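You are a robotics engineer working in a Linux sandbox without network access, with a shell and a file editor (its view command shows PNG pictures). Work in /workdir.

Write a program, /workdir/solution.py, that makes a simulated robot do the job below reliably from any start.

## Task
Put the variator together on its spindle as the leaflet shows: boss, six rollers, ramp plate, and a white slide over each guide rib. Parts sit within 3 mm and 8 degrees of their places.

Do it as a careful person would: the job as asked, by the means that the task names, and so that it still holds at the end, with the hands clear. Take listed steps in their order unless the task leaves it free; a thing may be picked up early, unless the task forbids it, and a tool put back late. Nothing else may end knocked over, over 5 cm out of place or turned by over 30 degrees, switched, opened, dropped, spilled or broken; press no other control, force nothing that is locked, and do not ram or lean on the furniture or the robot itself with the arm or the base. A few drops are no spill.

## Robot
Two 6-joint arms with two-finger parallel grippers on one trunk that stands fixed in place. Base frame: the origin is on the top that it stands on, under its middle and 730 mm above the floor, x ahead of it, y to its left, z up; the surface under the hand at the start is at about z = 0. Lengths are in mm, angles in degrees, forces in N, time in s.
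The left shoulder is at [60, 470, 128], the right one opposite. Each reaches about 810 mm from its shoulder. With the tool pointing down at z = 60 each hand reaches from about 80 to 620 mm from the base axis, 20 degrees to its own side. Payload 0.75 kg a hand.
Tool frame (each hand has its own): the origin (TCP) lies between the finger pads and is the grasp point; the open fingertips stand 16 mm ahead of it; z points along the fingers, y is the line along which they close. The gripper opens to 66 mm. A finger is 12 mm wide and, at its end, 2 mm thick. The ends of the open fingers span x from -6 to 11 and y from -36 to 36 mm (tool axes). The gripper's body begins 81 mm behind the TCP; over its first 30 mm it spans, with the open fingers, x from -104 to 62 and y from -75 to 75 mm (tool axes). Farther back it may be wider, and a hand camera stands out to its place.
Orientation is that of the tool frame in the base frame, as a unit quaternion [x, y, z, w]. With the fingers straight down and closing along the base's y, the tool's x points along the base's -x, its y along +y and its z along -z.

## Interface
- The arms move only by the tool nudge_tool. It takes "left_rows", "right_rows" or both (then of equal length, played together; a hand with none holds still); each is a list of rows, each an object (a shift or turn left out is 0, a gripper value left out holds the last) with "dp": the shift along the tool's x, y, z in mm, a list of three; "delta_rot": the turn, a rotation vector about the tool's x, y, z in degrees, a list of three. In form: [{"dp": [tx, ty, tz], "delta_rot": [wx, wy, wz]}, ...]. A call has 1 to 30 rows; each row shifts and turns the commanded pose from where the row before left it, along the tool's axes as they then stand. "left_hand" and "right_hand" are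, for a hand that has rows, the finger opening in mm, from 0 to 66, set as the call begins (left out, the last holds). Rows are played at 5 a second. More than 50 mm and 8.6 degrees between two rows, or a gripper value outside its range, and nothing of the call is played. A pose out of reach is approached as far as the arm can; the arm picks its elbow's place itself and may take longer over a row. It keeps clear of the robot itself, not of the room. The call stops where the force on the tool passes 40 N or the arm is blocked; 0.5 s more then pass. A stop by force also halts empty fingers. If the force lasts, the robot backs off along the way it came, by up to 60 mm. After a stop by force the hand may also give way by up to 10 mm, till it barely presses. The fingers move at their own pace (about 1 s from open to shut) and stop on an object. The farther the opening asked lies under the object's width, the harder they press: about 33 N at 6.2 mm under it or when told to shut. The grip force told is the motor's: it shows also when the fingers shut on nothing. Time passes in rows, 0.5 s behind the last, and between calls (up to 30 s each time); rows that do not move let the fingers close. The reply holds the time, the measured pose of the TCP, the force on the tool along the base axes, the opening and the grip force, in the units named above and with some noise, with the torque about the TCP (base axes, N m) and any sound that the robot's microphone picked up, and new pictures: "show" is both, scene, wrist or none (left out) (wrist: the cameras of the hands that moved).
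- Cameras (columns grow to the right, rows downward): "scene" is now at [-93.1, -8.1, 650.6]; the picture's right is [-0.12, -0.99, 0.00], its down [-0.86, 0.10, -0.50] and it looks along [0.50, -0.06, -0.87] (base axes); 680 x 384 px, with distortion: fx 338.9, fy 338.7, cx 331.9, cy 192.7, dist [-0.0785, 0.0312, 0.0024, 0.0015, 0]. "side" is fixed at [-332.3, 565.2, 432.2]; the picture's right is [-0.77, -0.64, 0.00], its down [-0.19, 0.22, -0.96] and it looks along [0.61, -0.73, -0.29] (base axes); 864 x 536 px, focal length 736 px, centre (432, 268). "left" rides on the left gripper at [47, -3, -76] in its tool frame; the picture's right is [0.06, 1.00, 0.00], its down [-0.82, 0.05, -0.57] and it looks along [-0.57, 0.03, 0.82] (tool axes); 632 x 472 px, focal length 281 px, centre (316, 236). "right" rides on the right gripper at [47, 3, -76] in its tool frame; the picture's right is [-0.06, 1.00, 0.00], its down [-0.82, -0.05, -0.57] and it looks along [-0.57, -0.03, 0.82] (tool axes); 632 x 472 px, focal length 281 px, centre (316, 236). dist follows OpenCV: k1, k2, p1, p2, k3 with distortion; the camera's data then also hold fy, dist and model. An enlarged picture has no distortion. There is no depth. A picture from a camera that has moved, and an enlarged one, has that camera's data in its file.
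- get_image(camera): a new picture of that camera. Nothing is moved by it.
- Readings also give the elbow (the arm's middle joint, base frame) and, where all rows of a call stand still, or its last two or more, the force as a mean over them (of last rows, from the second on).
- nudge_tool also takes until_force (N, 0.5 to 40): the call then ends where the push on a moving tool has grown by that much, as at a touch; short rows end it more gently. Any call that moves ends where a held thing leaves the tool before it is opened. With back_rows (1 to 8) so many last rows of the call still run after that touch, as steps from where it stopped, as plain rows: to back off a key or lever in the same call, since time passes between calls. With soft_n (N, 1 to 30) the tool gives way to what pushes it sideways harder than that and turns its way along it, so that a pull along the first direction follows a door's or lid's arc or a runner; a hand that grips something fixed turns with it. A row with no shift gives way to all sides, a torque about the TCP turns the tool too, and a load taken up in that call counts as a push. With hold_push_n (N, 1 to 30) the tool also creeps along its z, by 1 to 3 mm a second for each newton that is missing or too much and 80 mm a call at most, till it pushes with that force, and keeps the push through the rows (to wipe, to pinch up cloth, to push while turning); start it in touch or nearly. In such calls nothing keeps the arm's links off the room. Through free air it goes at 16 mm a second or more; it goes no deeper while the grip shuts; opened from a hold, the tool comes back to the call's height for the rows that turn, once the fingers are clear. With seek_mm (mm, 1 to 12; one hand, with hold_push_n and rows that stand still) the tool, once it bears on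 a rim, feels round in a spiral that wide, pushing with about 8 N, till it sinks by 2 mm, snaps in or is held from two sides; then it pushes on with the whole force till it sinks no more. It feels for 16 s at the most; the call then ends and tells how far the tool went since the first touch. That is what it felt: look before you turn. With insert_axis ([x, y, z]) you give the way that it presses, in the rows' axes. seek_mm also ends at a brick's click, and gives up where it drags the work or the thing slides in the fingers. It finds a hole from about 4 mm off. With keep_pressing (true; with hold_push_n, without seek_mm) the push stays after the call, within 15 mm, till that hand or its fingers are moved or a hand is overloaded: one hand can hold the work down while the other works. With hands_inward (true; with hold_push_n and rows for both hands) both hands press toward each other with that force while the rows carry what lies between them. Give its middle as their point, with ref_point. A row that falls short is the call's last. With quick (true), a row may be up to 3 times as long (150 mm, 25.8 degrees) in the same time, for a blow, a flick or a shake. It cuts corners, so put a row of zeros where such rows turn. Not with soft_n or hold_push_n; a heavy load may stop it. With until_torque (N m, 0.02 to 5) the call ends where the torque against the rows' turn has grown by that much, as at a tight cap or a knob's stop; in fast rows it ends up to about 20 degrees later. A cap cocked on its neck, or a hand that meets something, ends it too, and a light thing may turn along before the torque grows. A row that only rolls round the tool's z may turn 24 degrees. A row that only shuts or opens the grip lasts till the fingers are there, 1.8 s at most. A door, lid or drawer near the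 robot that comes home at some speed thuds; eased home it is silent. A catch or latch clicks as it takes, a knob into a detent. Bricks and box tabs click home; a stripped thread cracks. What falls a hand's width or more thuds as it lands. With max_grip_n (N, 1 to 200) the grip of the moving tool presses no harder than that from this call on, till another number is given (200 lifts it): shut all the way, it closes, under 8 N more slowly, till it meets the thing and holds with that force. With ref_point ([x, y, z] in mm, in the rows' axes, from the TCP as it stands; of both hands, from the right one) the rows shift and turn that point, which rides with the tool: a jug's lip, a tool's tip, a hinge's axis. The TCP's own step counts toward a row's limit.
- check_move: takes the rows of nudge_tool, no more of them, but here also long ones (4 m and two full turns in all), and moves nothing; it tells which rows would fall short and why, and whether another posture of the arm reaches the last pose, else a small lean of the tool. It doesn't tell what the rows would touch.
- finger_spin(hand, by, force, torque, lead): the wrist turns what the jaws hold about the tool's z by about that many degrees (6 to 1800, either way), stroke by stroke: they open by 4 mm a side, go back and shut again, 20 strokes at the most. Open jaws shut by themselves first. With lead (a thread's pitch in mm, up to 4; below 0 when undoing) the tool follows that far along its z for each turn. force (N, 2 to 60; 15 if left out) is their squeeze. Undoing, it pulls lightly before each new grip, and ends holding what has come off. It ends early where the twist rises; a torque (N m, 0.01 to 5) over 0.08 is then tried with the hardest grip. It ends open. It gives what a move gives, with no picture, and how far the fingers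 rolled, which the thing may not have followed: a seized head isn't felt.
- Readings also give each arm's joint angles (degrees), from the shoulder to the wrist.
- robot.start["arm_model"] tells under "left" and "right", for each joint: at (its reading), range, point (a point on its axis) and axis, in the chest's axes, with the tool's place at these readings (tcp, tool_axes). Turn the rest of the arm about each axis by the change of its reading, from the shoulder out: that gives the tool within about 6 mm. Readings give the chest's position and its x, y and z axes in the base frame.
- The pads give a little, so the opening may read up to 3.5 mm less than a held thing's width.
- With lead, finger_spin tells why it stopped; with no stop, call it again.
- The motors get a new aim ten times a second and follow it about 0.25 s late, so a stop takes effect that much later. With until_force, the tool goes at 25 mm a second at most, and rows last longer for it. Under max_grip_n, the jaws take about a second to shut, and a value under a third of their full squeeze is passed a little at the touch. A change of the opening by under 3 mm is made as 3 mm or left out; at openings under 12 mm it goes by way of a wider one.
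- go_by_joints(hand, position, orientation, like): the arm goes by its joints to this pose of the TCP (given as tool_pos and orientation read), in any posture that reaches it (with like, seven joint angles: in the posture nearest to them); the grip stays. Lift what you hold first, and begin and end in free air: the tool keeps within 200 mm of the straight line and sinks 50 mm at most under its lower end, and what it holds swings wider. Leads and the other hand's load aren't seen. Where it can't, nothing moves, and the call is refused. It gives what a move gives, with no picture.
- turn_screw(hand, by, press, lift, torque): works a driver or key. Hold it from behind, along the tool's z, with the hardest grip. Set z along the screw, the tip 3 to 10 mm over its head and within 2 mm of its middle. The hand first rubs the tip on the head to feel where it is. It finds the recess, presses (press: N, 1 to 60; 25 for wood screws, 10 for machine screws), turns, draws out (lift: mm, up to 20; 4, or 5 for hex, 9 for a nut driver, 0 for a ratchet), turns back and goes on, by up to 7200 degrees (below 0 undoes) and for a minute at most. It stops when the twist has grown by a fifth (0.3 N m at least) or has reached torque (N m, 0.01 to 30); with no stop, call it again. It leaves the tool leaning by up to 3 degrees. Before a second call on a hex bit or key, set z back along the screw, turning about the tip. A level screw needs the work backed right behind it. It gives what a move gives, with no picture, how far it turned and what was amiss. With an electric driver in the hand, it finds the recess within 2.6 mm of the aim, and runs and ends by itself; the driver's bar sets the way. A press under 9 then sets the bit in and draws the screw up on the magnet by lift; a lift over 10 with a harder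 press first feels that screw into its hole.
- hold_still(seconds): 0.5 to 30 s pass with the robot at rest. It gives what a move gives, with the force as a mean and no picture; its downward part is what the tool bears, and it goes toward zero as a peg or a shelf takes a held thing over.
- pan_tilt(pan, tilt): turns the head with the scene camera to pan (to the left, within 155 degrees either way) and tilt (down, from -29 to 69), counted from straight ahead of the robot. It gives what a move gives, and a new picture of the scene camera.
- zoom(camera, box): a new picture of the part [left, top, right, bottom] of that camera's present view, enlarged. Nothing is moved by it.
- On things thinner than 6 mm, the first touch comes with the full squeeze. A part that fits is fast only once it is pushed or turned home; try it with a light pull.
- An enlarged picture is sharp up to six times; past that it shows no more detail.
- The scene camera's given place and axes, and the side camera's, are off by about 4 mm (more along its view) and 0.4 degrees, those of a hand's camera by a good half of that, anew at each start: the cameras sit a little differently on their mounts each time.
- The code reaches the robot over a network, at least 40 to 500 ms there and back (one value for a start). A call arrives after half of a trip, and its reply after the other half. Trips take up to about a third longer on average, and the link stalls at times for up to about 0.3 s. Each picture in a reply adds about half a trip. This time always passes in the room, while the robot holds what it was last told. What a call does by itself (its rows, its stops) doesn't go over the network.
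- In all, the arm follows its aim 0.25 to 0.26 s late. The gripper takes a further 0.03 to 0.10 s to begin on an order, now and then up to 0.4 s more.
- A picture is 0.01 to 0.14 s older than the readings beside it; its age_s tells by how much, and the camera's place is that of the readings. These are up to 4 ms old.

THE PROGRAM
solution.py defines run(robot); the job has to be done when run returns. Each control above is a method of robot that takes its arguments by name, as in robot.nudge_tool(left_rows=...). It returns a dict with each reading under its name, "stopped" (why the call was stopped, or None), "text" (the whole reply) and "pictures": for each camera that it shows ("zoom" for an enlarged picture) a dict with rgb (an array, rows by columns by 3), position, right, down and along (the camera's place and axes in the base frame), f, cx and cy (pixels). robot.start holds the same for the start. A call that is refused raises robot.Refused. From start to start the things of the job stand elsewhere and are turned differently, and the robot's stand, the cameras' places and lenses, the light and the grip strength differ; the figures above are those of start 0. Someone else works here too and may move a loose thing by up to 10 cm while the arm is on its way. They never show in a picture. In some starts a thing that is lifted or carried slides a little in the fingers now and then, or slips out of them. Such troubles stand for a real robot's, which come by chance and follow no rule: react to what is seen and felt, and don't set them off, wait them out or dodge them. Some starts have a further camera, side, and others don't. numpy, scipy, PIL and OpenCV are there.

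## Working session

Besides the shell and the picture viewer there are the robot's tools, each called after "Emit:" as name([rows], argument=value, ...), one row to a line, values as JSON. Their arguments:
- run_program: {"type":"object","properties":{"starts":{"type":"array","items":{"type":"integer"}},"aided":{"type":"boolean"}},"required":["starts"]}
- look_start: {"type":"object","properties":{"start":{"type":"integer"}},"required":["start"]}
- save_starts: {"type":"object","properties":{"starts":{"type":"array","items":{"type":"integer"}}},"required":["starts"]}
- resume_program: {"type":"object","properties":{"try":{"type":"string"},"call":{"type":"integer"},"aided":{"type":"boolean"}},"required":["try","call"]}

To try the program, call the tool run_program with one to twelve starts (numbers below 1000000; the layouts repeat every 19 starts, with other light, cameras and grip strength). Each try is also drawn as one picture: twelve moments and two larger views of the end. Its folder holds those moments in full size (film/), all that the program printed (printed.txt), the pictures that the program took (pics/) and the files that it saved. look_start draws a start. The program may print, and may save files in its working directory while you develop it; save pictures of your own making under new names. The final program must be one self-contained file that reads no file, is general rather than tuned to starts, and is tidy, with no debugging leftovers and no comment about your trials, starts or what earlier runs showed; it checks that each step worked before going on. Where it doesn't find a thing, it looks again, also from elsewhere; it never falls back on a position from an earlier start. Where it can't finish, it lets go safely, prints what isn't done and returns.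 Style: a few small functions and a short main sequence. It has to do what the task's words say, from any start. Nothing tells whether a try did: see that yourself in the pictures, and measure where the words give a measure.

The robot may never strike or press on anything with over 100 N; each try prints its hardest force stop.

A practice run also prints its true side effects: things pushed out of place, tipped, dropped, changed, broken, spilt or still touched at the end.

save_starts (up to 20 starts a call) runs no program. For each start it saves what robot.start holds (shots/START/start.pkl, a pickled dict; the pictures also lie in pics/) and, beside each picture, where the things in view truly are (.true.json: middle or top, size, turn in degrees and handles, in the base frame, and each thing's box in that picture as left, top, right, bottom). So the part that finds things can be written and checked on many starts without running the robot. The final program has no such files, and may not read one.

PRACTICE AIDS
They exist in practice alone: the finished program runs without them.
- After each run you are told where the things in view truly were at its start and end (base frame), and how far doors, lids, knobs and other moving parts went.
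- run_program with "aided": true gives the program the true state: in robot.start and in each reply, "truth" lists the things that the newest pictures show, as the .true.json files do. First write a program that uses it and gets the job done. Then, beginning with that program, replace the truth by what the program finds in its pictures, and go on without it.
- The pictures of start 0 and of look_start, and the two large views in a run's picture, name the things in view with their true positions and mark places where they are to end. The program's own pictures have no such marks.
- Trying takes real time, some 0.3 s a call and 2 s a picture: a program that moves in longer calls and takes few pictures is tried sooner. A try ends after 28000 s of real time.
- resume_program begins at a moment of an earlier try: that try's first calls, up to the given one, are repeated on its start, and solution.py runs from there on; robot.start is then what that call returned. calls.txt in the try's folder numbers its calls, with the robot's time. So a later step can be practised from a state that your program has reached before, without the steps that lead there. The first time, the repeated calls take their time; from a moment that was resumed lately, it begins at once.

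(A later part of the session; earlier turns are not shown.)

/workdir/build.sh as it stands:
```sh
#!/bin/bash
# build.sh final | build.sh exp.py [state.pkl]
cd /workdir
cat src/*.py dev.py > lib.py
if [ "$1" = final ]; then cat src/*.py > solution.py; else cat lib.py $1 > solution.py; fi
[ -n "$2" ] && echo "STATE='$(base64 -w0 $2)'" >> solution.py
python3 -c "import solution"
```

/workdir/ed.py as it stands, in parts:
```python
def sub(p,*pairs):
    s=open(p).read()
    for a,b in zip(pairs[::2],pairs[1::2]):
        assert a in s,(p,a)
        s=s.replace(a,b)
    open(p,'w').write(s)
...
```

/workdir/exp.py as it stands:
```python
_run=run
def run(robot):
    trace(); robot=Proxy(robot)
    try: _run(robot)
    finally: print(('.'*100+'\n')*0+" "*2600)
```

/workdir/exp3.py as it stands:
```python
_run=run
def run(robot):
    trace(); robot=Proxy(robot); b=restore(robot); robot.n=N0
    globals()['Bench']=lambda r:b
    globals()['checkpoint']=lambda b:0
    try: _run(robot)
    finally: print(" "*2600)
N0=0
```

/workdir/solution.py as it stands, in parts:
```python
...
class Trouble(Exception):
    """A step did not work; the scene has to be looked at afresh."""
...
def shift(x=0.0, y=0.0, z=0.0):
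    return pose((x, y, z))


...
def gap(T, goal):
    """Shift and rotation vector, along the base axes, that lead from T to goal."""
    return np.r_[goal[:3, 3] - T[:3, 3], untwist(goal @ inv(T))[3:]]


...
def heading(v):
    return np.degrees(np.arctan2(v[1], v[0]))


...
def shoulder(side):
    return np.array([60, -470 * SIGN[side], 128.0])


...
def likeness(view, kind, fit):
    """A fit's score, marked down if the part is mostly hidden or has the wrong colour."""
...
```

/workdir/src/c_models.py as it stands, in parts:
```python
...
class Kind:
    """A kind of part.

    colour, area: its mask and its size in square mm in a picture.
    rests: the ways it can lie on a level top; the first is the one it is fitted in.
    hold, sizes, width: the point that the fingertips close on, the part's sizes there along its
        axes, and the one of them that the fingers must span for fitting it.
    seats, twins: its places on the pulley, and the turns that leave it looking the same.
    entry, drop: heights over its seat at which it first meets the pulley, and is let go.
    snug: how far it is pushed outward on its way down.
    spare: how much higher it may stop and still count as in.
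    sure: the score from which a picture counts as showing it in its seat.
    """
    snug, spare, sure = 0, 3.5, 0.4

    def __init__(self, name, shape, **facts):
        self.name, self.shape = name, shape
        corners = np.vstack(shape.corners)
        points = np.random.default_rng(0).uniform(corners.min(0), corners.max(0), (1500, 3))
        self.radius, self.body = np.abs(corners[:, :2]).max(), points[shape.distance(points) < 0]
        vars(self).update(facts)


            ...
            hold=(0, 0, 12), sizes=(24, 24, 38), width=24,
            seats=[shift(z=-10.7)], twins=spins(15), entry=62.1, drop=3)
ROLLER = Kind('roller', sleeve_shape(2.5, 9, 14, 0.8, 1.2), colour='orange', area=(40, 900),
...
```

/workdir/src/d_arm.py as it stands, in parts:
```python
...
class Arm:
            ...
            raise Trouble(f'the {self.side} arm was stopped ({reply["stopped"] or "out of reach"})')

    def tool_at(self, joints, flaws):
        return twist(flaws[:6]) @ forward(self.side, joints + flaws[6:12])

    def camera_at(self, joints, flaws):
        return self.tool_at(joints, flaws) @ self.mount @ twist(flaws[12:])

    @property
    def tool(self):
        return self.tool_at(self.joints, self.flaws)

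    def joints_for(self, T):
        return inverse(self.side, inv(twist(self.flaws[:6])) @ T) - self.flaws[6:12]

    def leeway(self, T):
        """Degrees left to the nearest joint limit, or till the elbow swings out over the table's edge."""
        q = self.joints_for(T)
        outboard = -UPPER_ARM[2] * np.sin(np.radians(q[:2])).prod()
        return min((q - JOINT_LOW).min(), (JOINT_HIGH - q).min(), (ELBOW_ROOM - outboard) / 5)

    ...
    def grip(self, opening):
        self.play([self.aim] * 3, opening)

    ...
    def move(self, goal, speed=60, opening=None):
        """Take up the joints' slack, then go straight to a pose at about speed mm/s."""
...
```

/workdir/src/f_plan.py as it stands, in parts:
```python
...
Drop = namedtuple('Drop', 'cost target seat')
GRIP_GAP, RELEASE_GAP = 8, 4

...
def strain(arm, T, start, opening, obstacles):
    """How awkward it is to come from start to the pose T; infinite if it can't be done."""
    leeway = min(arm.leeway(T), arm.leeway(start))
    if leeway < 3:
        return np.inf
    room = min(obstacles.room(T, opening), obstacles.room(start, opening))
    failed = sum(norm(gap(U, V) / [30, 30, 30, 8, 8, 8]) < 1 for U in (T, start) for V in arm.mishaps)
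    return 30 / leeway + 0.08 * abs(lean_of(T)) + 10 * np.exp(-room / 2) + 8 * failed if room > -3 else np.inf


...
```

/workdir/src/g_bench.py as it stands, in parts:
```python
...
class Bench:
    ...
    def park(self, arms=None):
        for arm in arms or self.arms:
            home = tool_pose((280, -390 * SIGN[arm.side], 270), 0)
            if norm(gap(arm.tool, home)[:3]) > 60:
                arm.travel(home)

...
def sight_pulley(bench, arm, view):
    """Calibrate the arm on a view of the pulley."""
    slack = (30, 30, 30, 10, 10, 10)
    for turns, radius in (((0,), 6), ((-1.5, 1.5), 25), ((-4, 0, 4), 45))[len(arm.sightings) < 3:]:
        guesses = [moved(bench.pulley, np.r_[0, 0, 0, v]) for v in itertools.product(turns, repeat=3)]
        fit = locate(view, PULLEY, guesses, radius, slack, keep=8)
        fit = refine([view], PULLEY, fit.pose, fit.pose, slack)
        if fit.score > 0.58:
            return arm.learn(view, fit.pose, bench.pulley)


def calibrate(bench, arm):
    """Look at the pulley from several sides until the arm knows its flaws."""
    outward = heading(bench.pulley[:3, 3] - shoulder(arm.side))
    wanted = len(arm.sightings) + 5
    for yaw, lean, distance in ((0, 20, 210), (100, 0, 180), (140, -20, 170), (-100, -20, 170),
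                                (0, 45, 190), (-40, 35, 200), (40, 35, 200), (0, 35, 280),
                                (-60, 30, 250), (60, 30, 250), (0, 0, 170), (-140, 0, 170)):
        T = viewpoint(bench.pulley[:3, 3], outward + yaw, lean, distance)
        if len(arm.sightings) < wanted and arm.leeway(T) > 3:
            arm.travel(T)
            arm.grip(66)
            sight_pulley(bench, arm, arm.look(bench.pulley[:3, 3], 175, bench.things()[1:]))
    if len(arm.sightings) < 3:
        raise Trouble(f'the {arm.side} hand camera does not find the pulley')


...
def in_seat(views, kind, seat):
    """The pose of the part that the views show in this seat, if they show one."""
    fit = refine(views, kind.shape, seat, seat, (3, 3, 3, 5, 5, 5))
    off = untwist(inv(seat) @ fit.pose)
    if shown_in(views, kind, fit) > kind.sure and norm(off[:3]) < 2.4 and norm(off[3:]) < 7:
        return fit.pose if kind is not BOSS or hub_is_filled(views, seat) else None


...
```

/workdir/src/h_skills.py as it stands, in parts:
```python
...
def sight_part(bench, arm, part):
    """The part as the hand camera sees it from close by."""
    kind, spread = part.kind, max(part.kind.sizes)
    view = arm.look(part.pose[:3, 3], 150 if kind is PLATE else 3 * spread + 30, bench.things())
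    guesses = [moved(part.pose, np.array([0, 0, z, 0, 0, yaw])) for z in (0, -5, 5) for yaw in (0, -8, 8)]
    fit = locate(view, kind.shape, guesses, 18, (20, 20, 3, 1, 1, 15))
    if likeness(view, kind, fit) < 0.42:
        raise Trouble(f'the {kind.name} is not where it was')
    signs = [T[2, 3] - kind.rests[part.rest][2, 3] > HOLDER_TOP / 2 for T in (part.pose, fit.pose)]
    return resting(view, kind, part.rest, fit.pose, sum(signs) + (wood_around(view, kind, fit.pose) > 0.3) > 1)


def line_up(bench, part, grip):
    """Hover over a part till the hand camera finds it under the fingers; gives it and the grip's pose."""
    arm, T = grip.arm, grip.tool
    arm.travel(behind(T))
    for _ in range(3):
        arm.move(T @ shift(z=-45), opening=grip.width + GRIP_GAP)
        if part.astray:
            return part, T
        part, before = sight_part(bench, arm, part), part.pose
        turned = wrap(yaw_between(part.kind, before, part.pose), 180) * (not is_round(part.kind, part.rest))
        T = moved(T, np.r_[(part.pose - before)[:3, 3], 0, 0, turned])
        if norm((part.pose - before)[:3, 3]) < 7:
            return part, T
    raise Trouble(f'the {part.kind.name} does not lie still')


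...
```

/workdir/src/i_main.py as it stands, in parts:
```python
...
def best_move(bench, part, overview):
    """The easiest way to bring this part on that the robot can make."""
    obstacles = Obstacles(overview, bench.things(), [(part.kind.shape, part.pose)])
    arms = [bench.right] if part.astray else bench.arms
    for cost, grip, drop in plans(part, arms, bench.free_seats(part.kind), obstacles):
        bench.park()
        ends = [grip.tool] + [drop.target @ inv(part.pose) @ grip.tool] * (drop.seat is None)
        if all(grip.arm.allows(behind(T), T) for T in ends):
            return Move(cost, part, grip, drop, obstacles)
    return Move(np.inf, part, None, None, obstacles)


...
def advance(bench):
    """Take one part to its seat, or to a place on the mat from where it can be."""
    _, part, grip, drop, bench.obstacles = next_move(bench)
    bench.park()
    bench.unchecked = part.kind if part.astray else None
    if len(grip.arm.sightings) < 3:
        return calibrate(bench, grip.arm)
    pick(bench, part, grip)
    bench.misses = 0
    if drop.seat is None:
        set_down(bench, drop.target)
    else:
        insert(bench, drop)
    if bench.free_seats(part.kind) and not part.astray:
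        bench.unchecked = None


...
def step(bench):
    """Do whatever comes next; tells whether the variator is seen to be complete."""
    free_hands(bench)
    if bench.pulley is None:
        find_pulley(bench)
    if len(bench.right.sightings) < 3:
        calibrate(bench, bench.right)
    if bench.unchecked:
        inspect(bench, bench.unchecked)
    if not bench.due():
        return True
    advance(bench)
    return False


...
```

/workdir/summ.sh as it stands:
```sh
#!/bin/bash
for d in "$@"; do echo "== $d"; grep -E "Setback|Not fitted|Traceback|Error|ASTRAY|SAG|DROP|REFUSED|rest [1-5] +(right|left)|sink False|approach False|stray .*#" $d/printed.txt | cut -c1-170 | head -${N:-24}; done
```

```bash
cd /workdir && python3 - <<'E'
from ed import *
sub('src/h_skills.py',"    if likeness(view, kind, fit) < 0.42:\n","    if likeness(view, kind, fit) < 0.42 and fit.score < 0.52:\n",
 "arm.move(T @ shift(z=-45), opening","arm.move(T @ shift(z=-HOVER), opening")
sub('src/f_plan.py',"GRIP_GAP, RELEASE_GAP = 8, 4","GRIP_GAP, RELEASE_GAP, HOVER = 8, 4, 45",
"""    failed = sum(norm(gap(U, V) / [30, 30, 30, 8, 8, 8]) < 1 for U in (T, start) for V in arm.mishaps)
""","""    failed = sum(any(norm(gap(U, V) / [30, 30, 30, 8, 8, 8]) < 1 for U in (T, T @ shift(z=-HOVER), start))
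                 for V in arm.mishaps)
""")
sub('src/c_models.py',"""    sure: the score from which a picture counts as showing it in its seat.
    \"\"\"
    snug, spare, sure = 0, 3.5, 0.4""","""    sure, play: the least score and the greatest offset with which pictures show it in its seat.
    \"\"\"
    snug, spare, sure, play = 0, 3.5, 0.4, 2.4""",
"entry=62.1, drop=3)","entry=62.1, drop=3, play=3.5)")
sub('src/g_bench.py',"norm(off[:3]) < 2.4 and","norm(off[:3]) < kind.play and",
"""    outward = heading(bench.pulley[:3, 3] - shoulder(arm.side))
    wanted = len(arm.sightings) + 5
""","""    outward = heading(bench.pulley[:3, 3] - shoulder(arm.side))
    bench.park()
""","if len(arm.sightings) < wanted and arm.leeway(T) > 3:","if len(arm.sightings) < 5 and arm.leeway(T) > 3:",
"""    if len(arm.sightings) < 3:
        raise Trouble(f'the {arm.side} hand camera does not find the pulley')
""","")
sub('src/d_arm.py',"""    def joints_for(self, T):""","""    @property
    def calibrated(self):
        return len(self.sightings) >= 3

    def joints_for(self, T):""")
sub('src/g_bench.py',"[len(arm.sightings) < 3:]","[not arm.calibrated:]")
sub('src/i_main.py',"""    arms = [bench.right] if part.astray else bench.arms
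""","""    arms = [bench.right] if part.astray or not bench.left.calibrated else bench.arms
""","""    if len(grip.arm.sightings) < 3:
        return calibrate(bench, grip.arm)
""","",
"""    if len(bench.right.sightings) < 3:
        calibrate(bench, bench.right)
""","""    if not bench.right.calibrated:
        calibrate(bench, bench.left)
        calibrate(bench, bench.right)
    if not bench.right.calibrated:
        raise Trouble("the right hand's camera does not find the pulley")
""")
E
grep -n "def calibrate" -A16 src/g_bench.py; ./build.sh exp3.py runs/039_start18/state_375.pkl; sed -i 's/^N0=0/N0=375/' solution.py; grep -n "^ *37[3-7]" runs/039_start18/calls.txt | cut -c1-150
```

```text
76:def calibrate(bench, arm):
77-    """Look at the pulley from several sides until the arm knows its flaws."""
78-    outward = heading(bench.pulley[:3, 3] - shoulder(arm.side))
79-    bench.park()
80-    for yaw, lean, distance in ((0, 20, 210), (100, 0, 180), (140, -20, 170), (-100, -20, 170),
81-                                (0, 45, 190), (-40, 35, 200), (40, 35, 200), (0, 35, 280),
82-                                (-60, 30, 250), (60, 30, 250), (0, 0, 170), (-140, 0, 170)):
83-        T = viewpoint(bench.pulley[:3, 3], outward + yaw, lean, distance)
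84-        if len(arm.sightings) < 5 and arm.leeway(T) > 3:
85-            arm.travel(T)
86-            arm.grip(66)
87-            sight_pulley(bench, arm, arm.look(bench.pulley[:3, 3], 175, bench.things()[1:]))
88-
89-
90-def parts_in(bench, kind, overview, look):
91-    """The parts of this kind that an overview shows on the table, each looked at closely."""
92-    for point in hints(overview, kind):
373:373 539.2 s nudge_tool
374:374 541.2 s nudge_tool
375:375 542.6 s nudge_tool
376:376 544.5 s go_by_joints
377:377 544.6 s zoom
```

```bash
cd /workdir && ./build.sh exp.py
```

```text
(no output)
```

Emit:
run_program(starts=[18])

```text
start 18: the program ran to its end; ended at 611 s after 424 calls; force stops 0; side effects: none; picture: runs/041_start18/film.png
truly, at the start (base frame, mm): variator boss middle [457.0, 25.0, 19.0], turned 141.0 degrees; ramp plate middle [443.0, -335.0, 7.0], turned -171.0 degrees; roller weight middle [323.0, 58.0, 9.0], turned 136.0 degrees; roller weight middle [219.0, 28.0, 9.0], turned -65.0 degrees; roller weight middle [212.0, -99.0, 9.0], turned 27.0 degrees; roller weight middle [483.0, -118.0, 9.0], turned 169.0 degrees; roller weight middle [407.0, -189.0, 9.0], turned 39.0 degrees; roller weight middle [178.0, -219.0, 9.0], turned -179.0 degrees; plate slide middle [154.0, -125.0, 8.0], turned 86.0 degrees; plate slide middle [280.0, 10.0, 8.0], turned 27.0 degrees; plate slide middle [394.0, 95.0, 8.0], turned 66.0 degrees; roller holder middle [292.0, -245.0, 5.0], turned -90.0 degrees; new float middle [272.0, 135.0, 11.0], turned -90.0 degrees; leaflet middle [619.0, -198.0, 133.0], turned -92.0 degrees; cracked float middle [427.0, 230.0, 11.0], turned -90.0 degrees; jet baffle middle [267.0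, 360.0, 5.0], turned -90.0 degrees
truly, at the end (base frame, mm): variator boss middle [337.0, -70.0, 39.0], turned -28.0 degrees; ramp plate middle [337.0, -70.0, 65.0], turned 150.0 degrees; roller weight middle [325.0, -92.0, 43.0], turned -120.0 degrees; roller weight middle [324.0, -49.0, 43.0], turned 120.0 degrees; roller weight middle [362.0, -70.0, 43.0], turned 0.0 degrees; roller weight middle [312.0, -70.0, 43.0], turned 180.0 degrees; roller weight middle [349.0, -92.0, 43.0], turned -61.0 degrees; roller weight middle [350.0, -48.0, 43.0], turned -121.0 degrees; plate slide middle [373.0, -49.0, 62.0], turned 30.0 degrees; plate slide middle [337.0, -111.0, 62.0], turned -90.0 degrees; plate slide middle [301.0, -49.0, 62.0], turned 150.0 degrees; float bowl middle [282.0, 430.0, 22.0], turned -90.0 degrees; jet baffle middle [267.0, 360.0, 5.0], turned -90.0 degrees; bowl nut middle [327.0, 365.0, 7.0], turned -90.0 degrees; scrap tray middle [412.0, 370.0, 12.0], turned -90.0 degrees; roller holder middle [292.0, -245.0, 5.0], turned -90.0 degrees
```

```bash
cd /workdir; N=16 ./summ.sh runs/041*; grep -E "CAL|seated" runs/041_start18/printed.txt | cut -c1-220 | head -30
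```

```text
== runs/041_start18
 508.7    sink False [1.39 0.72 2.63] [ 0.5 -0.1  8.6]
 518.2    sink False [0.17 0.83 2.61] [-1.2 -1.  12.5]
  26.0 CAL left 5 [ 7.59 -3.11 -0.62  0.08  0.42 -0.83 -0.19 -0.18 -0.37  0.16  3.51 -2.33  0.91 -1.35  0.16 -0.01  0.15  0.11] pulley [336.61 -77.49  49.5 ]
  47.6 CAL right 5 [-8.09 -4.11  0.48 -0.02  0.59  0.01  1.12 -0.25 -0.28 -3.62 -1.31  6.3   2.39 -0.76  0.52 -0.   -0.03 -0.01] pulley [336.61 -77.49  49.5 ]
 149.4   seated boss True 0.63 0.63 [-0.7  0.1  0.4  0.1  2.2  0. ]
 391.1   seated roller True 0.56 0.56 [-0.2 -0.   0.   0.4 -0.2  0. ]
 391.1   seated roller True 0.46 0.46 [-0.5 -0.6 -0.2 -1.4 -1.9  0. ]
 391.1   seated roller True 0.55 0.55 [-0.7  1.   0.1 -2.   1.  -0. ]
 391.1   seated roller True 0.56 0.56 [-0.5 -0.  -0.1  1.  -0.   0. ]
 391.1   seated roller True 0.53 0.53 [-0.6 -0.1  0.7  0.2 -1.1  0. ]
 391.1   seated roller True 0.44 0.44 [-0.6  0.3  0.2 -1.6  1.   0. ]
 391.1   seated boss True 0.62 0.62 [-1.1  0.3  0.3  0.8  3.2 -0. ]
 439.6   seated ramp plate True 0.61 0.61 [-0.5 -0.3  0.5  0.7  0.7  0.1]
 609.0   seated slide True 0.63 0.63 [-0.5 -0.1  0.3 -0.2 -0.3 -0.3]
 609.0   seated slide True 0.61 0.61 [ 0.3  0.2 -0.5 -0.8  0.2 -0.5]
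 609.0   seated slide True 0.62 0.62 [-0.8  0.   0.2 -1.  -2.8 -0.2]
 609.0   seated ramp plate True 0.58 0.58 [ 0.1  0.2  1.5 -0.1 -0.   0. ]
```

View /workdir/runs/041_start18/film.png

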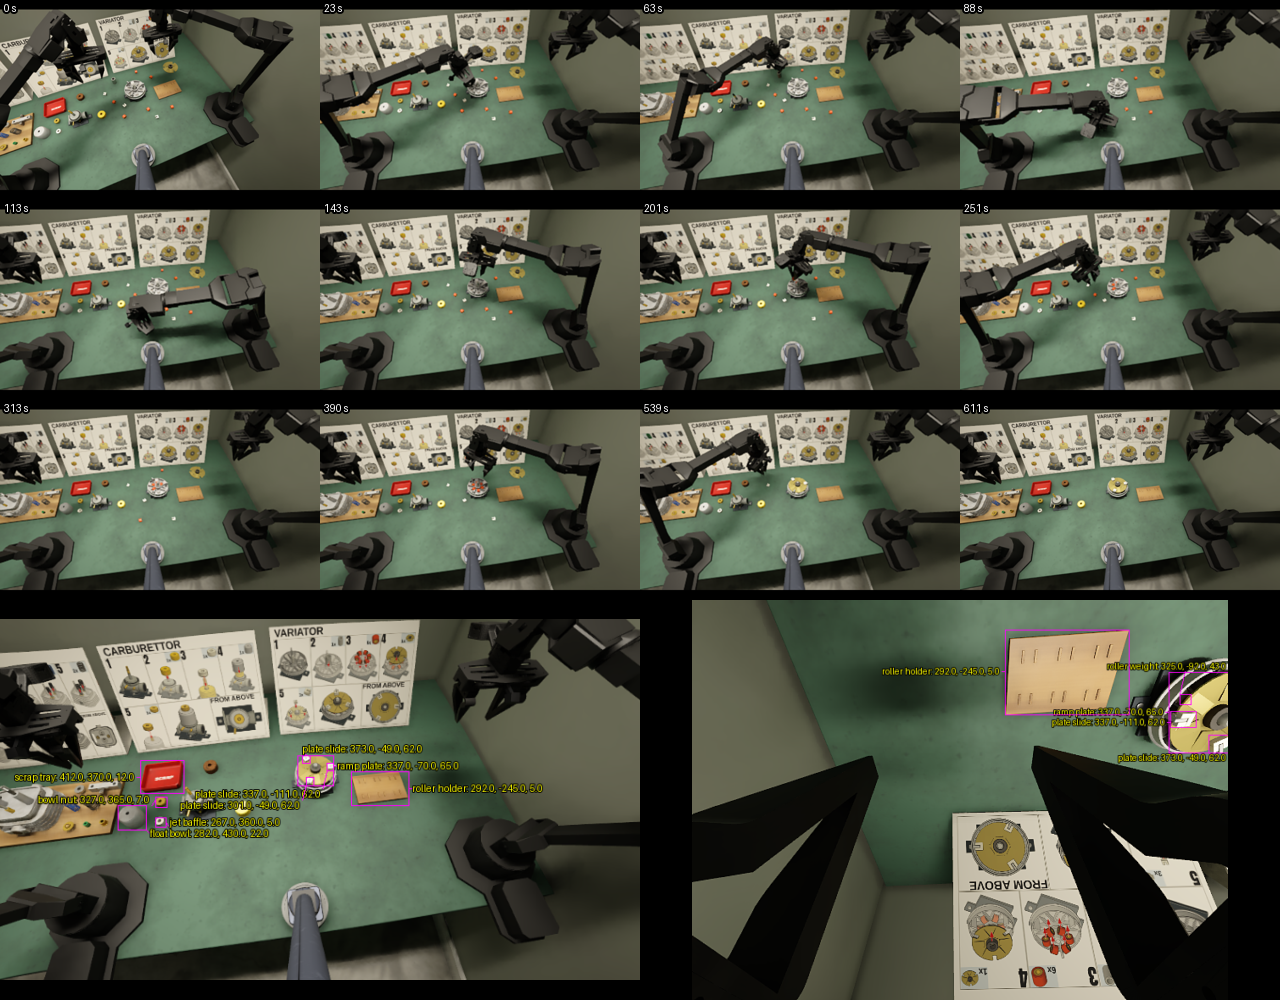

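Emit:
run_program(starts=[17,11,13,100,101,102,103,104,105,106,107,108])

```text
start 17: the program ran to its end; ended at 771 s after 428 calls; force stops 0; side effects: none; picture: runs/042_start17/film.png
truly, at the start (base frame, mm): variator boss middle [235.0, -176.0, 19.0], turned -171.0 degrees; ramp plate middle [426.0, -279.0, 7.0], turned -162.0 degrees; roller weight middle [486.0, -35.0, 9.0], turned -95.0 degrees; roller weight middle [304.0, 3.0, 9.0], turned -129.0 degrees; roller weight middle [387.0, -58.0, 9.0], turned 135.0 degrees; roller weight middle [424.0, 19.0, 9.0], turned 83.0 degrees; roller weight middle [170.0, -147.0, 9.0], turned 51.0 degrees; roller weight middle [160.0, -367.0, 9.0], turned 168.0 degrees; plate slide middle [172.0, -213.0, 8.0], turned 132.0 degrees; plate slide middle [272.0, -41.0, 8.0], turned -72.0 degrees; plate slide middle [321.0, 72.0, 8.0], turned 119.0 degrees; new float middle [272.0, 85.0, 11.0], turned -90.0 degrees; roller holder middle [292.0, -295.0, 5.0], turned -90.0 degrees; cracked float middle [427.0, 180.0, 11.0], turned -90.0 degrees; leaflet middle [621.0, -240.0, 133.0], turned -90.0 degrees; jet baffle middle [267.0, 310.0, 5.0], turned -90.0 degrees
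truly, at the end (base frame, mm): variator boss middle [337.0, -120.0, 39.0], turned -169.0 degrees; ramp plate middle [337.0, -120.0, 65.0], turned 150.0 degrees; roller weight middle [325.0, -141.0, 43.0], turned 58.0 degrees; roller weight middle [312.0, -120.0, 43.0], turned 180.0 degrees; roller weight middle [325.0, -98.0, 43.0], turned 120.0 degrees; roller weight middle [362.0, -120.0, 43.0], turned 0.0 degrees; roller weight middle [351.0, -143.0, 43.0], turned 120.0 degrees; roller weight middle [350.0, -97.0, 43.0], turned -120.0 degrees; plate slide middle [337.0, -162.0, 62.0], turned -90.0 degrees; plate slide middle [373.0, -99.0, 62.0], turned 30.0 degrees; plate slide middle [300.0, -99.0, 62.0], turned 150.0 degrees; float bowl middle [282.0, 380.0, 22.0], turned -90.0 degrees; jet baffle middle [267.0, 310.0, 5.0], turned -90.0 degrees; bowl nut middle [327.0, 315.0, 7.0], turned -90.0 degrees; roller holder middle [292.0, -295.0, 5.0], turned -90.0 degrees; rocker carrier middle [395.0, 482.0, 21.0], turned -90.0 degrees

start 11: the program ran to its end; ended at 702 s after 458 calls; force stops 0; side effects: none; picture: runs/042_start11/film.png
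truly, at the start (base frame, mm): variator boss middle [396.0, 4.0, 19.0], turned 52.0 degrees; ramp plate middle [438.0, -277.0, 7.0], turned 103.0 degrees; roller weight middle [196.0, 102.0, 9.0], turned -82.0 degrees; roller weight middle [413.0, -137.0, 9.0], turned -129.0 degrees; roller weight middle [482.0, -57.0, 9.0], turned 138.0 degrees; roller weight middle [148.0, -104.0, 9.0], turned 112.0 degrees; roller weight middle [213.0, 41.0, 9.0], turned -108.0 degrees; roller weight middle [455.0, -146.0, 9.0], turned -100.0 degrees; plate slide middle [455.0, 101.0, 8.0], turned 175.0 degrees; plate slide middle [406.0, 116.0, 8.0], turned -2.0 degrees; plate slide middle [268.0, 7.0, 8.0], turned 170.0 degrees; new float middle [272.0, 135.0, 11.0], turned -90.0 degrees; roller holder middle [292.0, -245.0, 5.0], turned -90.0 degrees; cracked float middle [427.0, 230.0, 11.0], turned -90.0 degrees; bowl nut middle [327.0, 365.0, 7.0], turned -90.0 degrees; jet baffle middle [267.0, 360.0, 5.0], turned -90.0 degrees
truly, at the end (base frame, mm): variator boss middle [337.0, -70.0, 39.0], turned -147.0 degrees; ramp plate middle [337.0, -70.0, 65.0], turned 30.0 degrees; roller weight middle [351.0, -92.0, 43.0], turned 120.0 degrees; roller weight middle [350.0, -48.0, 43.0], turned -120.0 degrees; roller weight middle [312.0, -69.0, 43.0], turned 0.0 degrees; roller weight middle [362.0, -69.0, 43.0], turned 1.0 degrees; roller weight middle [324.0, -48.0, 43.0], turned -60.0 degrees; roller weight middle [324.0, -91.0, 43.0], turned 60.0 degrees; plate slide middle [301.0, -49.0, 62.0], turned 150.0 degrees; plate slide middle [372.0, -49.0, 62.0], turned 30.0 degrees; plate slide middle [337.0, -112.0, 62.0], turned -90.0 degrees; float bowl middle [282.0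, 430.0, 22.0], turned -90.0 degrees; jet baffle middle [267.0, 360.0, 5.0], turned -90.0 degrees; bowl nut middle [327.0, 365.0, 7.0], turned -90.0 degrees; scrap tray middle [412.0, 370.0, 12.0], turned -90.0 degrees; roller holder middle [292.0, -245.0, 5.0], turned -90.0 degrees

start 13: the program ran to its end; ended at 732 s after 497 calls; force stops 0; side effects: none; picture: runs/042_start13/film.png
truly, at the start (base frame, mm): variator boss middle [173.0, -60.0, 19.0], turned -11.0 degrees; ramp plate middle [429.0, -201.0, 7.0], turned 175.0 degrees; roller weight middle [99.0, -218.0, 9.0], turned 178.0 degrees; roller weight middle [182.0, -243.0, 9.0], turned -39.0 degrees; roller weight middle [230.0, -119.0, 9.0], turned 157.0 degrees; roller weight middle [123.0, -24.0, 9.0], turned 150.0 degrees; roller weight middle [457.0, -70.0, 7.0], turned -146.0 degrees; roller weight middle [265.0, -361.0, 9.0], turned -2.0 degrees; plate slide middle [446.0, -308.0, 8.0], turned 46.0 degrees; plate slide middle [181.0, 31.0, 8.0], turned 116.0 degrees; plate slide middle [407.0, -20.0, 8.0], turned -40.0 degrees; new float middle [272.0, 135.0, 11.0], turned -90.0 degrees; roller holder middle [292.0, -245.0, 5.0], turned -90.0 degrees; cracked float middle [427.0, 230.0, 11.0], turned -90.0 degrees; leaflet middle [618.0, -216.0, 133.0], turned -93.0 degrees; jet baffle middle [267.0, 360.0, 5.0], turned -90.0 degrees
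truly, at the end (base frame, mm): variator boss middle [337.0, -70.0, 39.0], turned -153.0 degrees; ramp plate middle [337.0, -70.0, 65.0], turned -91.0 degrees; roller weight middle [350.0, -93.0, 43.0], turned 119.0 degrees; roller weight middle [324.0, -47.0, 43.0], turned -61.0 degrees; roller weight middle [363.0, -70.0, 43.0], turned -180.0 degrees; roller weight middle [350.0, -48.0, 43.0], turned -120.0 degrees; roller weight middle [325.0, -92.0, 43.0], turned 60.0 degrees; roller weight middle [311.0, -70.0, 43.0], turned 180.0 degrees; plate slide middle [301.0, -49.0, 62.0], turned 150.0 degrees; plate slide middle [337.0, -112.0, 62.0], turned -90.0 degrees; plate slide middle [373.0, -49.0, 62.0], turned 30.0 degrees; float bowl middle [282.0, 430.0, 22.0], turned -90.0 degrees; jet baffle middle [267.0, 360.0, 5.0], turned -90.0 degrees; bowl nut middle [327.0, 365.0, 7.0], turned -90.0 degrees; scrap tray middle [412.0, 370.0, 12.0], turned -90.0 degrees; roller holder middle [292.0, -245.0, 5.0], turned -90.0 degrees

start 100: the program ran to its end; ended at 836 s after 467 calls; force stops 0; side effects: none; picture: runs/042_start100/film.png
truly, at the start (base frame, mm): variator boss middle [243.0, 24.0, 19.0], turned 25.0 degrees; ramp plate middle [373.0, -273.0, 7.0], turned -10.0 degrees; roller weight middle [170.0, -125.0, 9.0], turned 168.0 degrees; roller weight middle [175.0, -338.0, 9.0], turned -138.0 degrees; roller weight middle [259.0, -290.0, 17.0], turned 96.0 degrees; roller weight middle [320.0, -337.0, 9.0], turned 150.0 degrees; roller weight middle [200.0, -81.0, 9.0], turned 41.0 degrees; roller weight middle [376.0, -90.0, 9.0], turned -37.0 degrees; plate slide middle [165.0, -186.0, 8.0], turned -137.0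 degrees; plate slide middle [293.0, 89.0, 8.0], turned 99.0 degrees; plate slide middle [359.0, -155.0, 8.0], turned 18.0 degrees; rocker carrier middle [345.0, 532.0, 21.0], turned -90.0 degrees; scrap tray middle [362.0, 370.0, 12.0], turned -90.0 degrees; float bowl middle [232.0, 430.0, 22.0], turned -90.0 degrees; leaflet middle [570.0, -251.0, 133.0], turned -88.0 degrees; bowl nut middle [277.0, 365.0, 7.0], turned -90.0 degrees
truly, at the end (base frame, mm): variator boss middle [287.0, -70.0, 39.0], turned -112.0 degrees; ramp plate middle [287.0, -69.0, 65.0], turned -90.0 degrees; roller weight middle [274.0, -48.0, 43.0], turned -60.0 degrees; roller weight middle [261.0, -69.0, 43.0], turned 0.0 degrees; roller weight middle [300.0, -48.0, 43.0], turned -121.0 degrees; roller weight middle [300.0, -92.0, 43.0], turned 121.0 degrees; roller weight middle [313.0, -70.0, 43.0], turned 0.0 degrees; roller weight middle [274.0, -92.0, 43.0], turned -120.0 degrees; plate slide middle [252.0, -49.0, 62.0], turned 150.0 degrees; plate slide middle [323.0, -49.0, 62.0], turned 30.0 degrees; plate slide middle [287.0, -112.0, 62.0], turned -90.0 degrees; float bowl middle [232.0, 430.0, 22.0], turned -90.0 degrees; bowl nut middle [277.0, 365.0, 7.0], turned -90.0 degrees; jet baffle middle [217.0, 360.0, 5.0], turned -90.0 degrees; scrap tray middle [362.0, 370.0, 12.0], turned -90.0 degrees; rocker carrier middle [345.0, 532.0, 21.0], turned -90.0 degrees

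start 101: the program ran to its end; ended at 727 s after 488 calls; force stops 0; side effects: none; picture: runs/042_start101/film.png
truly, at the start (base frame, mm): variator boss middle [139.0, -248.0, 19.0], turned -97.0 degrees; ramp plate middle [371.0, -290.0, 7.0], turned 11.0 degrees; roller weight middle [131.0, -308.0, 9.0], turned -127.0 degrees; roller weight middle [358.0, 98.0, 9.0], turned 132.0 degrees; roller weight middle [327.0, -152.0, 9.0], turned 35.0 degrees; roller weight middle [325.0, 55.0, 9.0], turned 70.0 degrees; roller weight middle [161.0, -119.0, 9.0], turned -51.0 degrees; roller weight middle [347.0, 3.0, 9.0], turned 50.0 degrees; plate slide middle [276.0, 40.0, 8.0], turned 176.0 degrees; plate slide middle [311.0, 192.0, 8.0], turned -161.0 degrees; plate slide middle [372.0, -124.0, 8.0], turned -46.0 degrees; rocker carrier middle [345.0, 532.0, 21.0], turned -90.0 degrees; scrap tray middle [362.0, 370.0, 12.0], turned -90.0 degrees; float bowl middle [232.0, 430.0, 22.0], turned -90.0 degrees; bowl nut middle [277.0, 365.0, 7.0], turned -90.0 degrees; jet baffle middle [217.0, 360.0, 5.0], turned -90.0 degrees
truly, at the end (base frame, mm): variator boss middle [287.0, -70.0, 39.0], turned -95.0 degrees; ramp plate middle [287.0, -70.0, 65.0], turned 30.0 degrees; roller weight middle [274.0, -47.0, 43.0], turned -60.0 degrees; roller weight middle [300.0, -48.0, 43.0], turned 60.0 degrees; roller weight middle [274.0, -93.0, 43.0], turned 60.0 degrees; roller weight middle [261.0, -70.0, 43.0], turned 0.0 degrees; roller weight middle [312.0, -70.0, 43.0], turned -1.0 degrees; plate slide middle [287.0, -112.0, 62.0], turned -90.0 degrees; plate slide middle [251.0, -49.0, 62.0], turned 150.0 degrees; plate slide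 middle [323.0, -49.0, 62.0], turned 30.0 degrees; float bowl middle [232.0, 430.0, 22.0], turned -90.0 degrees; bowl nut middle [277.0, 365.0, 7.0], turned -90.0 degrees; jet baffle middle [217.0, 360.0, 5.0], turned -90.0 degrees; scrap tray middle [362.0, 370.0, 12.0], turned -90.0 degrees; rocker carrier middle [345.0, 532.0, 21.0], turned -90.0 degrees; roller holder middle [242.0, -245.0, 5.0], turned -90.0 degrees

start 102: the program ran to its end; ended at 665 s after 450 calls; force stops 0; side effects: none; picture: runs/042_start102/film.png
truly, at the start (base frame, mm): variator boss middle [236.0, 80.0, 19.0], turned -171.0 degrees; ramp plate middle [381.0, -54.0, 7.0], turned 92.0 degrees; roller weight middle [340.0, -378.0, 9.0], turned -13.0 degrees; roller weight middle [380.0, -173.0, 7.0], turned 144.0 degrees; roller weight middle [131.0, -79.0, 9.0], turned 131.0 degrees; roller weight middle [428.0, -184.0, 9.0], turned 23.0 degrees; roller weight middle [363.0, -191.0, 7.0], turned -94.0 degrees; roller weight middle [29.0, -230.0, 9.0], turned 166.0 degrees; plate slide middle [83.0, -174.0, 8.0], turned 131.0 degrees; plate slide middle [165.0, -214.0, 8.0], turned 47.0 degrees; plate slide middle [170.0, -79.0, 8.0], turned -22.0 degrees; float bowl middle [232.0, 430.0, 22.0], turned -90.0 degrees; rocker carrier middle [345.0, 532.0, 21.0], turned -90.0 degrees; bowl nut middle [277.0, 365.0, 7.0], turned -90.0 degrees; scrap tray middle [362.0, 370.0, 12.0], turned -90.0 degrees; jet baffle middle [217.0, 360.0, 5.0], turned -90.0 degrees
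truly, at the end (base frame, mm): variator boss middle [287.0, -70.0, 39.0], turned -28.0 degrees; ramp plate middle [287.0, -69.0, 65.0], turned 30.0 degrees; roller weight middle [262.0, -70.0, 43.0], turned 180.0 degrees; roller weight middle [274.0, -93.0, 43.0], turned 59.0 degrees; roller weight middle [312.0, -70.0, 43.0], turned 178.0 degrees; roller weight middle [274.0, -48.0, 43.0], turned -61.0 degrees; roller weight middle [300.0, -91.0, 43.0], turned -59.0 degrees; roller weight middle [300.0, -48.0, 43.0], turned -120.0 degrees; plate slide middle [251.0, -49.0, 62.0], turned 150.0 degrees; plate slide middle [287.0, -112.0, 62.0], turned -90.0 degrees; plate slide middle [323.0, -49.0, 62.0], turned 30.0 degrees; float bowl middle [232.0, 430.0, 22.0], turned -90.0 degrees; bowl nut middle [277.0, 365.0, 7.0], turned -90.0 degrees; jet baffle middle [217.0, 360.0, 5.0], turned -90.0 degrees; scrap tray middle [362.0, 370.0, 12.0], turned -90.0 degrees; rocker carrier middle [345.0, 532.0, 21.0], turned -90.0 degrees

start 103: the program ran to its end; ended at 1119 s after 718 calls; force stops 0; side effects: none; picture: runs/042_start103/film.png
truly, at the start (base frame, mm): variator boss middle [209.0, -87.0, 19.0], turned -76.0 degrees; ramp plate middle [424.0, -298.0, 7.0], turned 136.0 degrees; roller weight middle [417.0, -90.0, 9.0], turned -117.0 degrees; roller weight middle [402.0, 46.0, 9.0], turned 102.0 degrees; roller weight middle [227.0, -28.0, 9.0], turned 132.0 degrees; roller weight middle [460.0, -114.0, 9.0], turned -178.0 degrees; roller weight middle [459.0, -64.0, 9.0], turned 150.0 degrees; roller weight middle [163.0, -164.0, 9.0], turned 48.0 degrees; plate slide middle [402.0, -163.0, 8.0], turned -16.0 degrees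; plate slide middle [327.0, 106.0, 8.0], turned -123.0 degrees; plate slide middle [343.0, 53.0, 8.0], turned 145.0 degrees; roller holder middle [292.0, -245.0, 5.0], turned -90.0 degrees; new float middle [272.0, 135.0, 11.0], turned -90.0 degrees; leaflet middle [620.0, -215.0, 133.0], turned -87.0 degrees; cracked float middle [427.0, 230.0, 11.0], turned -90.0 degrees; leaflet middle [621.0, 260.0, 133.0], turned -90.0 degrees
truly, at the end (base frame, mm): variator boss middle [337.0, -70.0, 39.0], turned 135.0 degrees; ramp plate middle [337.0, -70.0, 65.0], turned 150.0 degrees; roller weight middle [323.0, -93.0, 43.0], turned -120.0 degrees; roller weight middle [312.0, -70.0, 43.0], turned 180.0 degrees; roller weight middle [324.0, -47.0, 43.0], turned -59.0 degrees; roller weight middle [350.0, -48.0, 43.0], turned 60.0 degrees; roller weight middle [350.0, -92.0, 43.0], turned -60.0 degrees; roller weight middle [364.0, -70.0, 43.0], turned 0.0 degrees; plate slide middle [337.0, -111.0, 62.0], turned -90.0 degrees; plate slide middle [301.0, -49.0, 62.0], turned 150.0 degrees; plate slide middle [373.0, -49.0, 62.0], turned 30.0 degrees; float bowl middle [282.0, 430.0, 22.0], turned -90.0 degrees; jet baffle middle [267.0, 360.0, 5.0], turned -90.0 degrees; bowl nut middle [327.0, 365.0, 7.0], turned -90.0 degrees; scrap tray middle [412.0, 370.0, 12.0], turned -90.0 degrees; roller holder middle [292.0, -245.0, 5.0], turned -90.0 degrees

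start 104: the program ran to its end; ended at 670 s after 448 calls; force stops 0; side effects: none; picture: runs/042_start104/film.png
truly, at the start (base frame, mm): variator boss middle [243.0, 63.0, 19.0], turned -86.0 degrees; ramp plate middle [449.0, -220.0, 7.0], turned -83.0 degrees; roller weight middle [181.0, -334.0, 9.0], turned -74.0 degrees; roller weight middle [237.0, -12.0, 9.0], turned -24.0 degrees; roller weight middle [343.0, -356.0, 9.0], turned 108.0 degrees; roller weight middle [166.0, -196.0, 9.0], turned -24.0 degrees; roller weight middle [336.0, 88.0, 9.0], turned 0.0 degrees; roller weight middle [503.0, -300.0, 9.0], turned -3.0 degrees; plate slide middle [444.0, 43.0, 8.0], turned 18.0 degrees; plate slide middle [446.0, 6.0, 8.0], turned -58.0 degrees; plate slide middle [221.0, -149.0, 8.0], turned -100.0 degrees; roller holder middle [292.0, -245.0, 5.0], turned -90.0 degrees; new float middle [272.0, 135.0, 11.0], turned -90.0 degrees; leaflet middle [631.0, -202.0, 133.0], turned -89.0 degrees; cracked float middle [427.0, 230.0, 11.0], turned -90.0 degrees; jet baffle middle [267.0, 360.0, 5.0], turned -90.0 degrees
truly, at the end (base frame, mm): variator boss middle [337.0, -70.0, 39.0], turned 5.0 degrees; ramp plate middle [337.0, -70.0, 65.0], turned -90.0 degrees; roller weight middle [351.0, -47.0, 43.0], turned -120.0 degrees; roller weight middle [362.0, -70.0, 43.0], turned 0.0 degrees; roller weight middle [350.0, -91.0, 43.0], turned 120.0 degrees; roller weight middle [324.0, -47.0, 43.0], turned 120.0 degrees; roller weight middle [311.0, -70.0, 43.0], turned 1.0 degrees; roller weight middle [325.0, -92.0, 43.0], turned -120.0 degrees; plate slide middle [301.0, -49.0, 62.0], turned 150.0 degrees; plate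 slide middle [373.0, -49.0, 62.0], turned 29.0 degrees; plate slide middle [337.0, -112.0, 62.0], turned -90.0 degrees; float bowl middle [282.0, 430.0, 22.0], turned -90.0 degrees; jet baffle middle [267.0, 360.0, 5.0], turned -90.0 degrees; bowl nut middle [327.0, 365.0, 7.0], turned -90.0 degrees; scrap tray middle [412.0, 370.0, 12.0], turned -90.0 degrees; roller holder middle [292.0, -245.0, 5.0], turned -90.0 degrees

start 105: the program ran to its end; ended at 715 s after 480 calls; force stops 0; side effects: none; picture: runs/042_start105/film.png
truly, at the start (base frame, mm): variator boss middle [180.0, -128.0, 19.0], turned -97.0 degrees; ramp plate middle [441.0, -357.0, 7.0], turned 107.0 degrees; roller weight middle [322.0, 31.0, 9.0], turned -162.0 degrees; roller weight middle [482.0, -162.0, 9.0], turned -14.0 degrees; roller weight middle [480.0, 15.0, 9.0], turned 100.0 degrees; roller weight middle [240.0, 8.0, 9.0], turned -124.0 degrees; roller weight middle [181.0, 51.0, 9.0], turned 45.0 degrees; roller weight middle [487.0, -71.0, 9.0], turned -17.0 degrees; plate slide middle [206.0, -89.0, 8.0], turned -119.0 degrees; plate slide middle [439.0, -37.0, 8.0], turned -3.0 degrees; plate slide middle [407.0, -26.0, 8.0], turned 90.0 degrees; new float middle [272.0, 135.0, 11.0], turned -90.0 degrees; roller holder middle [292.0, -245.0, 5.0], turned -90.0 degrees; cracked float middle [427.0, 230.0, 11.0], turned -90.0 degrees; bowl nut middle [327.0, 365.0, 7.0], turned -90.0 degrees; leaflet middle [621.0, 260.0, 133.0], turned -90.0 degrees
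truly, at the end (base frame, mm): variator boss middle [337.0, -70.0, 39.0], turned 116.0 degrees; ramp plate middle [337.0, -70.0, 65.0], turned -91.0 degrees; roller weight middle [324.0, -47.0, 43.0], turned 119.0 degrees; roller weight middle [324.0, -92.0, 43.0], turned -120.0 degrees; roller weight middle [362.0, -70.0, 43.0], turned -179.0 degrees; roller weight middle [350.0, -48.0, 43.0], turned -120.0 degrees; roller weight middle [350.0, -92.0, 43.0], turned -60.0 degrees; plate slide middle [337.0, -111.0, 62.0], turned -90.0 degrees; plate slide middle [373.0, -49.0, 62.0], turned 30.0 degrees; plate slide middle [301.0, -49.0, 62.0], turned 151.0 degrees; float bowl middle [282.0, 430.0, 22.0], turned -90.0 degrees; jet baffle middle [267.0, 360.0, 5.0], turned -90.0 degrees; bowl nut middle [327.0, 365.0, 7.0], turned -90.0 degrees; scrap tray middle [412.0, 370.0, 12.0], turned -90.0 degrees; roller holder middle [292.0, -245.0, 5.0], turned -90.0 degrees; rocker carrier middle [395.0, 532.0, 21.0], turned -90.0 degrees

start 106: the program ran to its end; ended at 1060 s after 644 calls; force stops 0; side effects: none; picture: runs/042_start106/film.png
truly, at the start (base frame, mm): variator boss middle [396.0, 4.0, 19.0], turned 52.0 degrees; ramp plate middle [438.0, -277.0, 7.0], turned 103.0 degrees; roller weight middle [196.0, 102.0, 9.0], turned -82.0 degrees; roller weight middle [413.0, -137.0, 9.0], turned -129.0 degrees; roller weight middle [482.0, -57.0, 9.0], turned 138.0 degrees; roller weight middle [148.0, -104.0, 9.0], turned 112.0 degrees; roller weight middle [213.0, 41.0, 9.0], turned -108.0 degrees; roller weight middle [455.0, -146.0, 9.0], turned -100.0 degrees; plate slide middle [455.0, 101.0, 8.0], turned 175.0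 degrees; plate slide middle [406.0, 116.0, 8.0], turned -2.0 degrees; plate slide middle [268.0, 7.0, 8.0], turned 170.0 degrees; new float middle [272.0, 135.0, 11.0], turned -90.0 degrees; cracked float middle [427.0, 230.0, 11.0], turned -90.0 degrees; roller holder middle [292.0, -245.0, 5.0], turned -90.0 degrees; bowl nut middle [327.0, 365.0, 7.0], turned -90.0 degrees; jet baffle middle [267.0, 360.0, 5.0], turned -90.0 degrees
truly, at the end (base frame, mm): variator boss middle [337.0, -70.0, 39.0], turned -175.0 degrees; ramp plate middle [337.0, -70.0, 65.0], turned 30.0 degrees; roller weight middle [350.0, -93.0, 43.0], turned 120.0 degrees; roller weight middle [351.0, -47.0, 43.0], turned -120.0 degrees; roller weight middle [312.0, -69.0, 43.0], turned 0.0 degrees; roller weight middle [362.0, -70.0, 43.0], turned 0.0 degrees; roller weight middle [324.0, -48.0, 43.0], turned -60.0 degrees; roller weight middle [324.0, -91.0, 43.0], turned 60.0 degrees; plate slide middle [337.0, -112.0, 62.0], turned -90.0 degrees; plate slide middle [300.0, -49.0, 62.0], turned 150.0 degrees; plate slide middle [373.0, -50.0, 62.0], turned 30.0 degrees; float bowl middle [282.0, 430.0, 22.0], turned -90.0 degrees; jet baffle middle [267.0, 360.0, 5.0], turned -90.0 degrees; bowl nut middle [327.0, 365.0, 7.0], turned -90.0 degrees; scrap tray middle [412.0, 370.0, 12.0], turned -90.0 degrees; roller holder middle [292.0, -245.0, 5.0], turned -90.0 degrees

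start 107: the program ran to its end; ended at 639 s after 436 calls; force stops 0; side effects: none; picture: runs/042_start107/film.png
truly, at the start (base frame, mm): variator boss middle [407.0, -94.0, 19.0], turned -109.0 degrees; ramp plate middle [386.0, -246.0, 7.0], turned 103.0 degrees; roller weight middle [336.0, 28.0, 9.0], turned 78.0 degrees; roller weight middle [358.0, -401.0, 7.0], turned -167.0 degrees; roller weight middle [213.0, -82.0, 9.0], turned -73.0 degrees; roller weight middle [366.0, -150.0, 9.0], turned 139.0 degrees; roller weight middle [113.0, 25.0, 9.0], turned -162.0 degrees; roller weight middle [117.0, -327.0, 9.0], turned -67.0 degrees; plate slide middle [327.0, 123.0, 8.0], turned -161.0 degrees; plate slide middle [136.0, -242.0, 8.0], turned 136.0 degrees; plate slide middle [172.0, -52.0, 8.0], turned 171.0 degrees; roller holder middle [242.0, -245.0, 5.0], turned -90.0 degrees; new float middle [222.0, 135.0, 11.0], turned -90.0 degrees; cracked float middle [377.0, 230.0, 11.0], turned -90.0 degrees; leaflet middle [567.0, -237.0, 133.0], turned -91.0 degrees; leaflet middle [571.0, 260.0, 133.0], turned -90.0 degrees
truly, at the end (base frame, mm): variator boss middle [287.0, -70.0, 39.0], turned 149.0 degrees; ramp plate middle [287.0, -70.0, 65.0], turned 30.0 degrees; roller weight middle [313.0, -70.0, 43.0], turned 179.0 degrees; roller weight middle [274.0, -93.0, 43.0], turned -121.0 degrees; roller weight middle [261.0, -70.0, 43.0], turned -1.0 degrees; roller weight middle [300.0, -91.0, 43.0], turned -60.0 degrees; roller weight middle [274.0, -48.0, 43.0], turned -60.0 degrees; roller weight middle [300.0, -47.0, 43.0], turned -120.0 degrees; plate slide middle [251.0, -49.0, 62.0], turned 150.0 degrees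; plate slide middle [287.0, -112.0, 62.0], turned -90.0 degrees; plate slide middle [323.0, -49.0, 62.0], turned 30.0 degrees; float bowl middle [232.0, 430.0, 22.0], turned -90.0 degrees; bowl nut middle [277.0, 365.0, 7.0], turned -90.0 degrees; jet baffle middle [217.0, 360.0, 5.0], turned -90.0 degrees; scrap tray middle [362.0, 370.0, 12.0], turned -90.0 degrees; rocker carrier middle [345.0, 532.0, 21.0], turned -90.0 degrees

start 108: the program ran to its end; ended at 827 s after 531 calls; force stops 0; side effects: none; picture: runs/042_start108/film.png
truly, at the start (base frame, mm): variator boss middle [173.0, -60.0, 19.0], turned -11.0 degrees; ramp plate middle [428.0, -201.0, 7.0], turned 175.0 degrees; roller weight middle [99.0, -218.0, 9.0], turned 178.0 degrees; roller weight middle [182.0, -243.0, 9.0], turned -39.0 degrees; roller weight middle [230.0, -119.0, 9.0], turned 157.0 degrees; roller weight middle [123.0, -24.0, 9.0], turned 150.0 degrees; roller weight middle [457.0, -70.0, 7.0], turned -146.0 degrees; roller weight middle [265.0, -361.0, 9.0], turned -2.0 degrees; plate slide middle [446.0, -308.0, 8.0], turned 46.0 degrees; plate slide middle [181.0, 31.0, 8.0], turned 116.0 degrees; plate slide middle [407.0, -20.0, 8.0], turned -40.0 degrees; new float middle [272.0, 135.0, 11.0], turned -90.0 degrees; roller holder middle [292.0, -245.0, 5.0], turned -90.0 degrees; leaflet middle [617.0, -216.0, 133.0], turned -93.0 degrees; cracked float middle [427.0, 230.0, 11.0], turned -90.0 degrees; jet baffle middle [267.0, 360.0, 5.0], turned -90.0 degrees
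truly, at the end (base frame, mm): variator boss middle [337.0, -70.0, 39.0], turned -150.0 degrees; ramp plate middle [337.0, -70.0, 65.0], turned -90.0 degrees; roller weight middle [311.0, -70.0, 43.0], turned -1.0 degrees; roller weight middle [362.0, -70.0, 43.0], turned -1.0 degrees; roller weight middle [324.0, -92.0, 43.0], turned -120.0 degrees; roller weight middle [349.0, -92.0, 43.0], turned -61.0 degrees; roller weight middle [350.0, -48.0, 43.0], turned 60.0 degrees; plate slide middle [301.0, -49.0, 62.0], turned 150.0 degrees; plate slide middle [337.0, -111.0, 62.0], turned -90.0 degrees; plate slide middle [372.0, -50.0, 62.0], turned 31.0 degrees; float bowl middle [282.0, 430.0, 22.0], turned -90.0 degrees; jet baffle middle [267.0, 360.0, 5.0], turned -90.0 degrees; bowl nut middle [327.0, 365.0, 7.0], turned -90.0 degrees; scrap tray middle [412.0, 370.0, 12.0], turned -90.0 degrees; roller holder middle [292.0, -245.0, 5.0], turned -90.0 degrees; rocker carrier middle [395.0, 532.0, 21.0], turned -90.0 degrees
```

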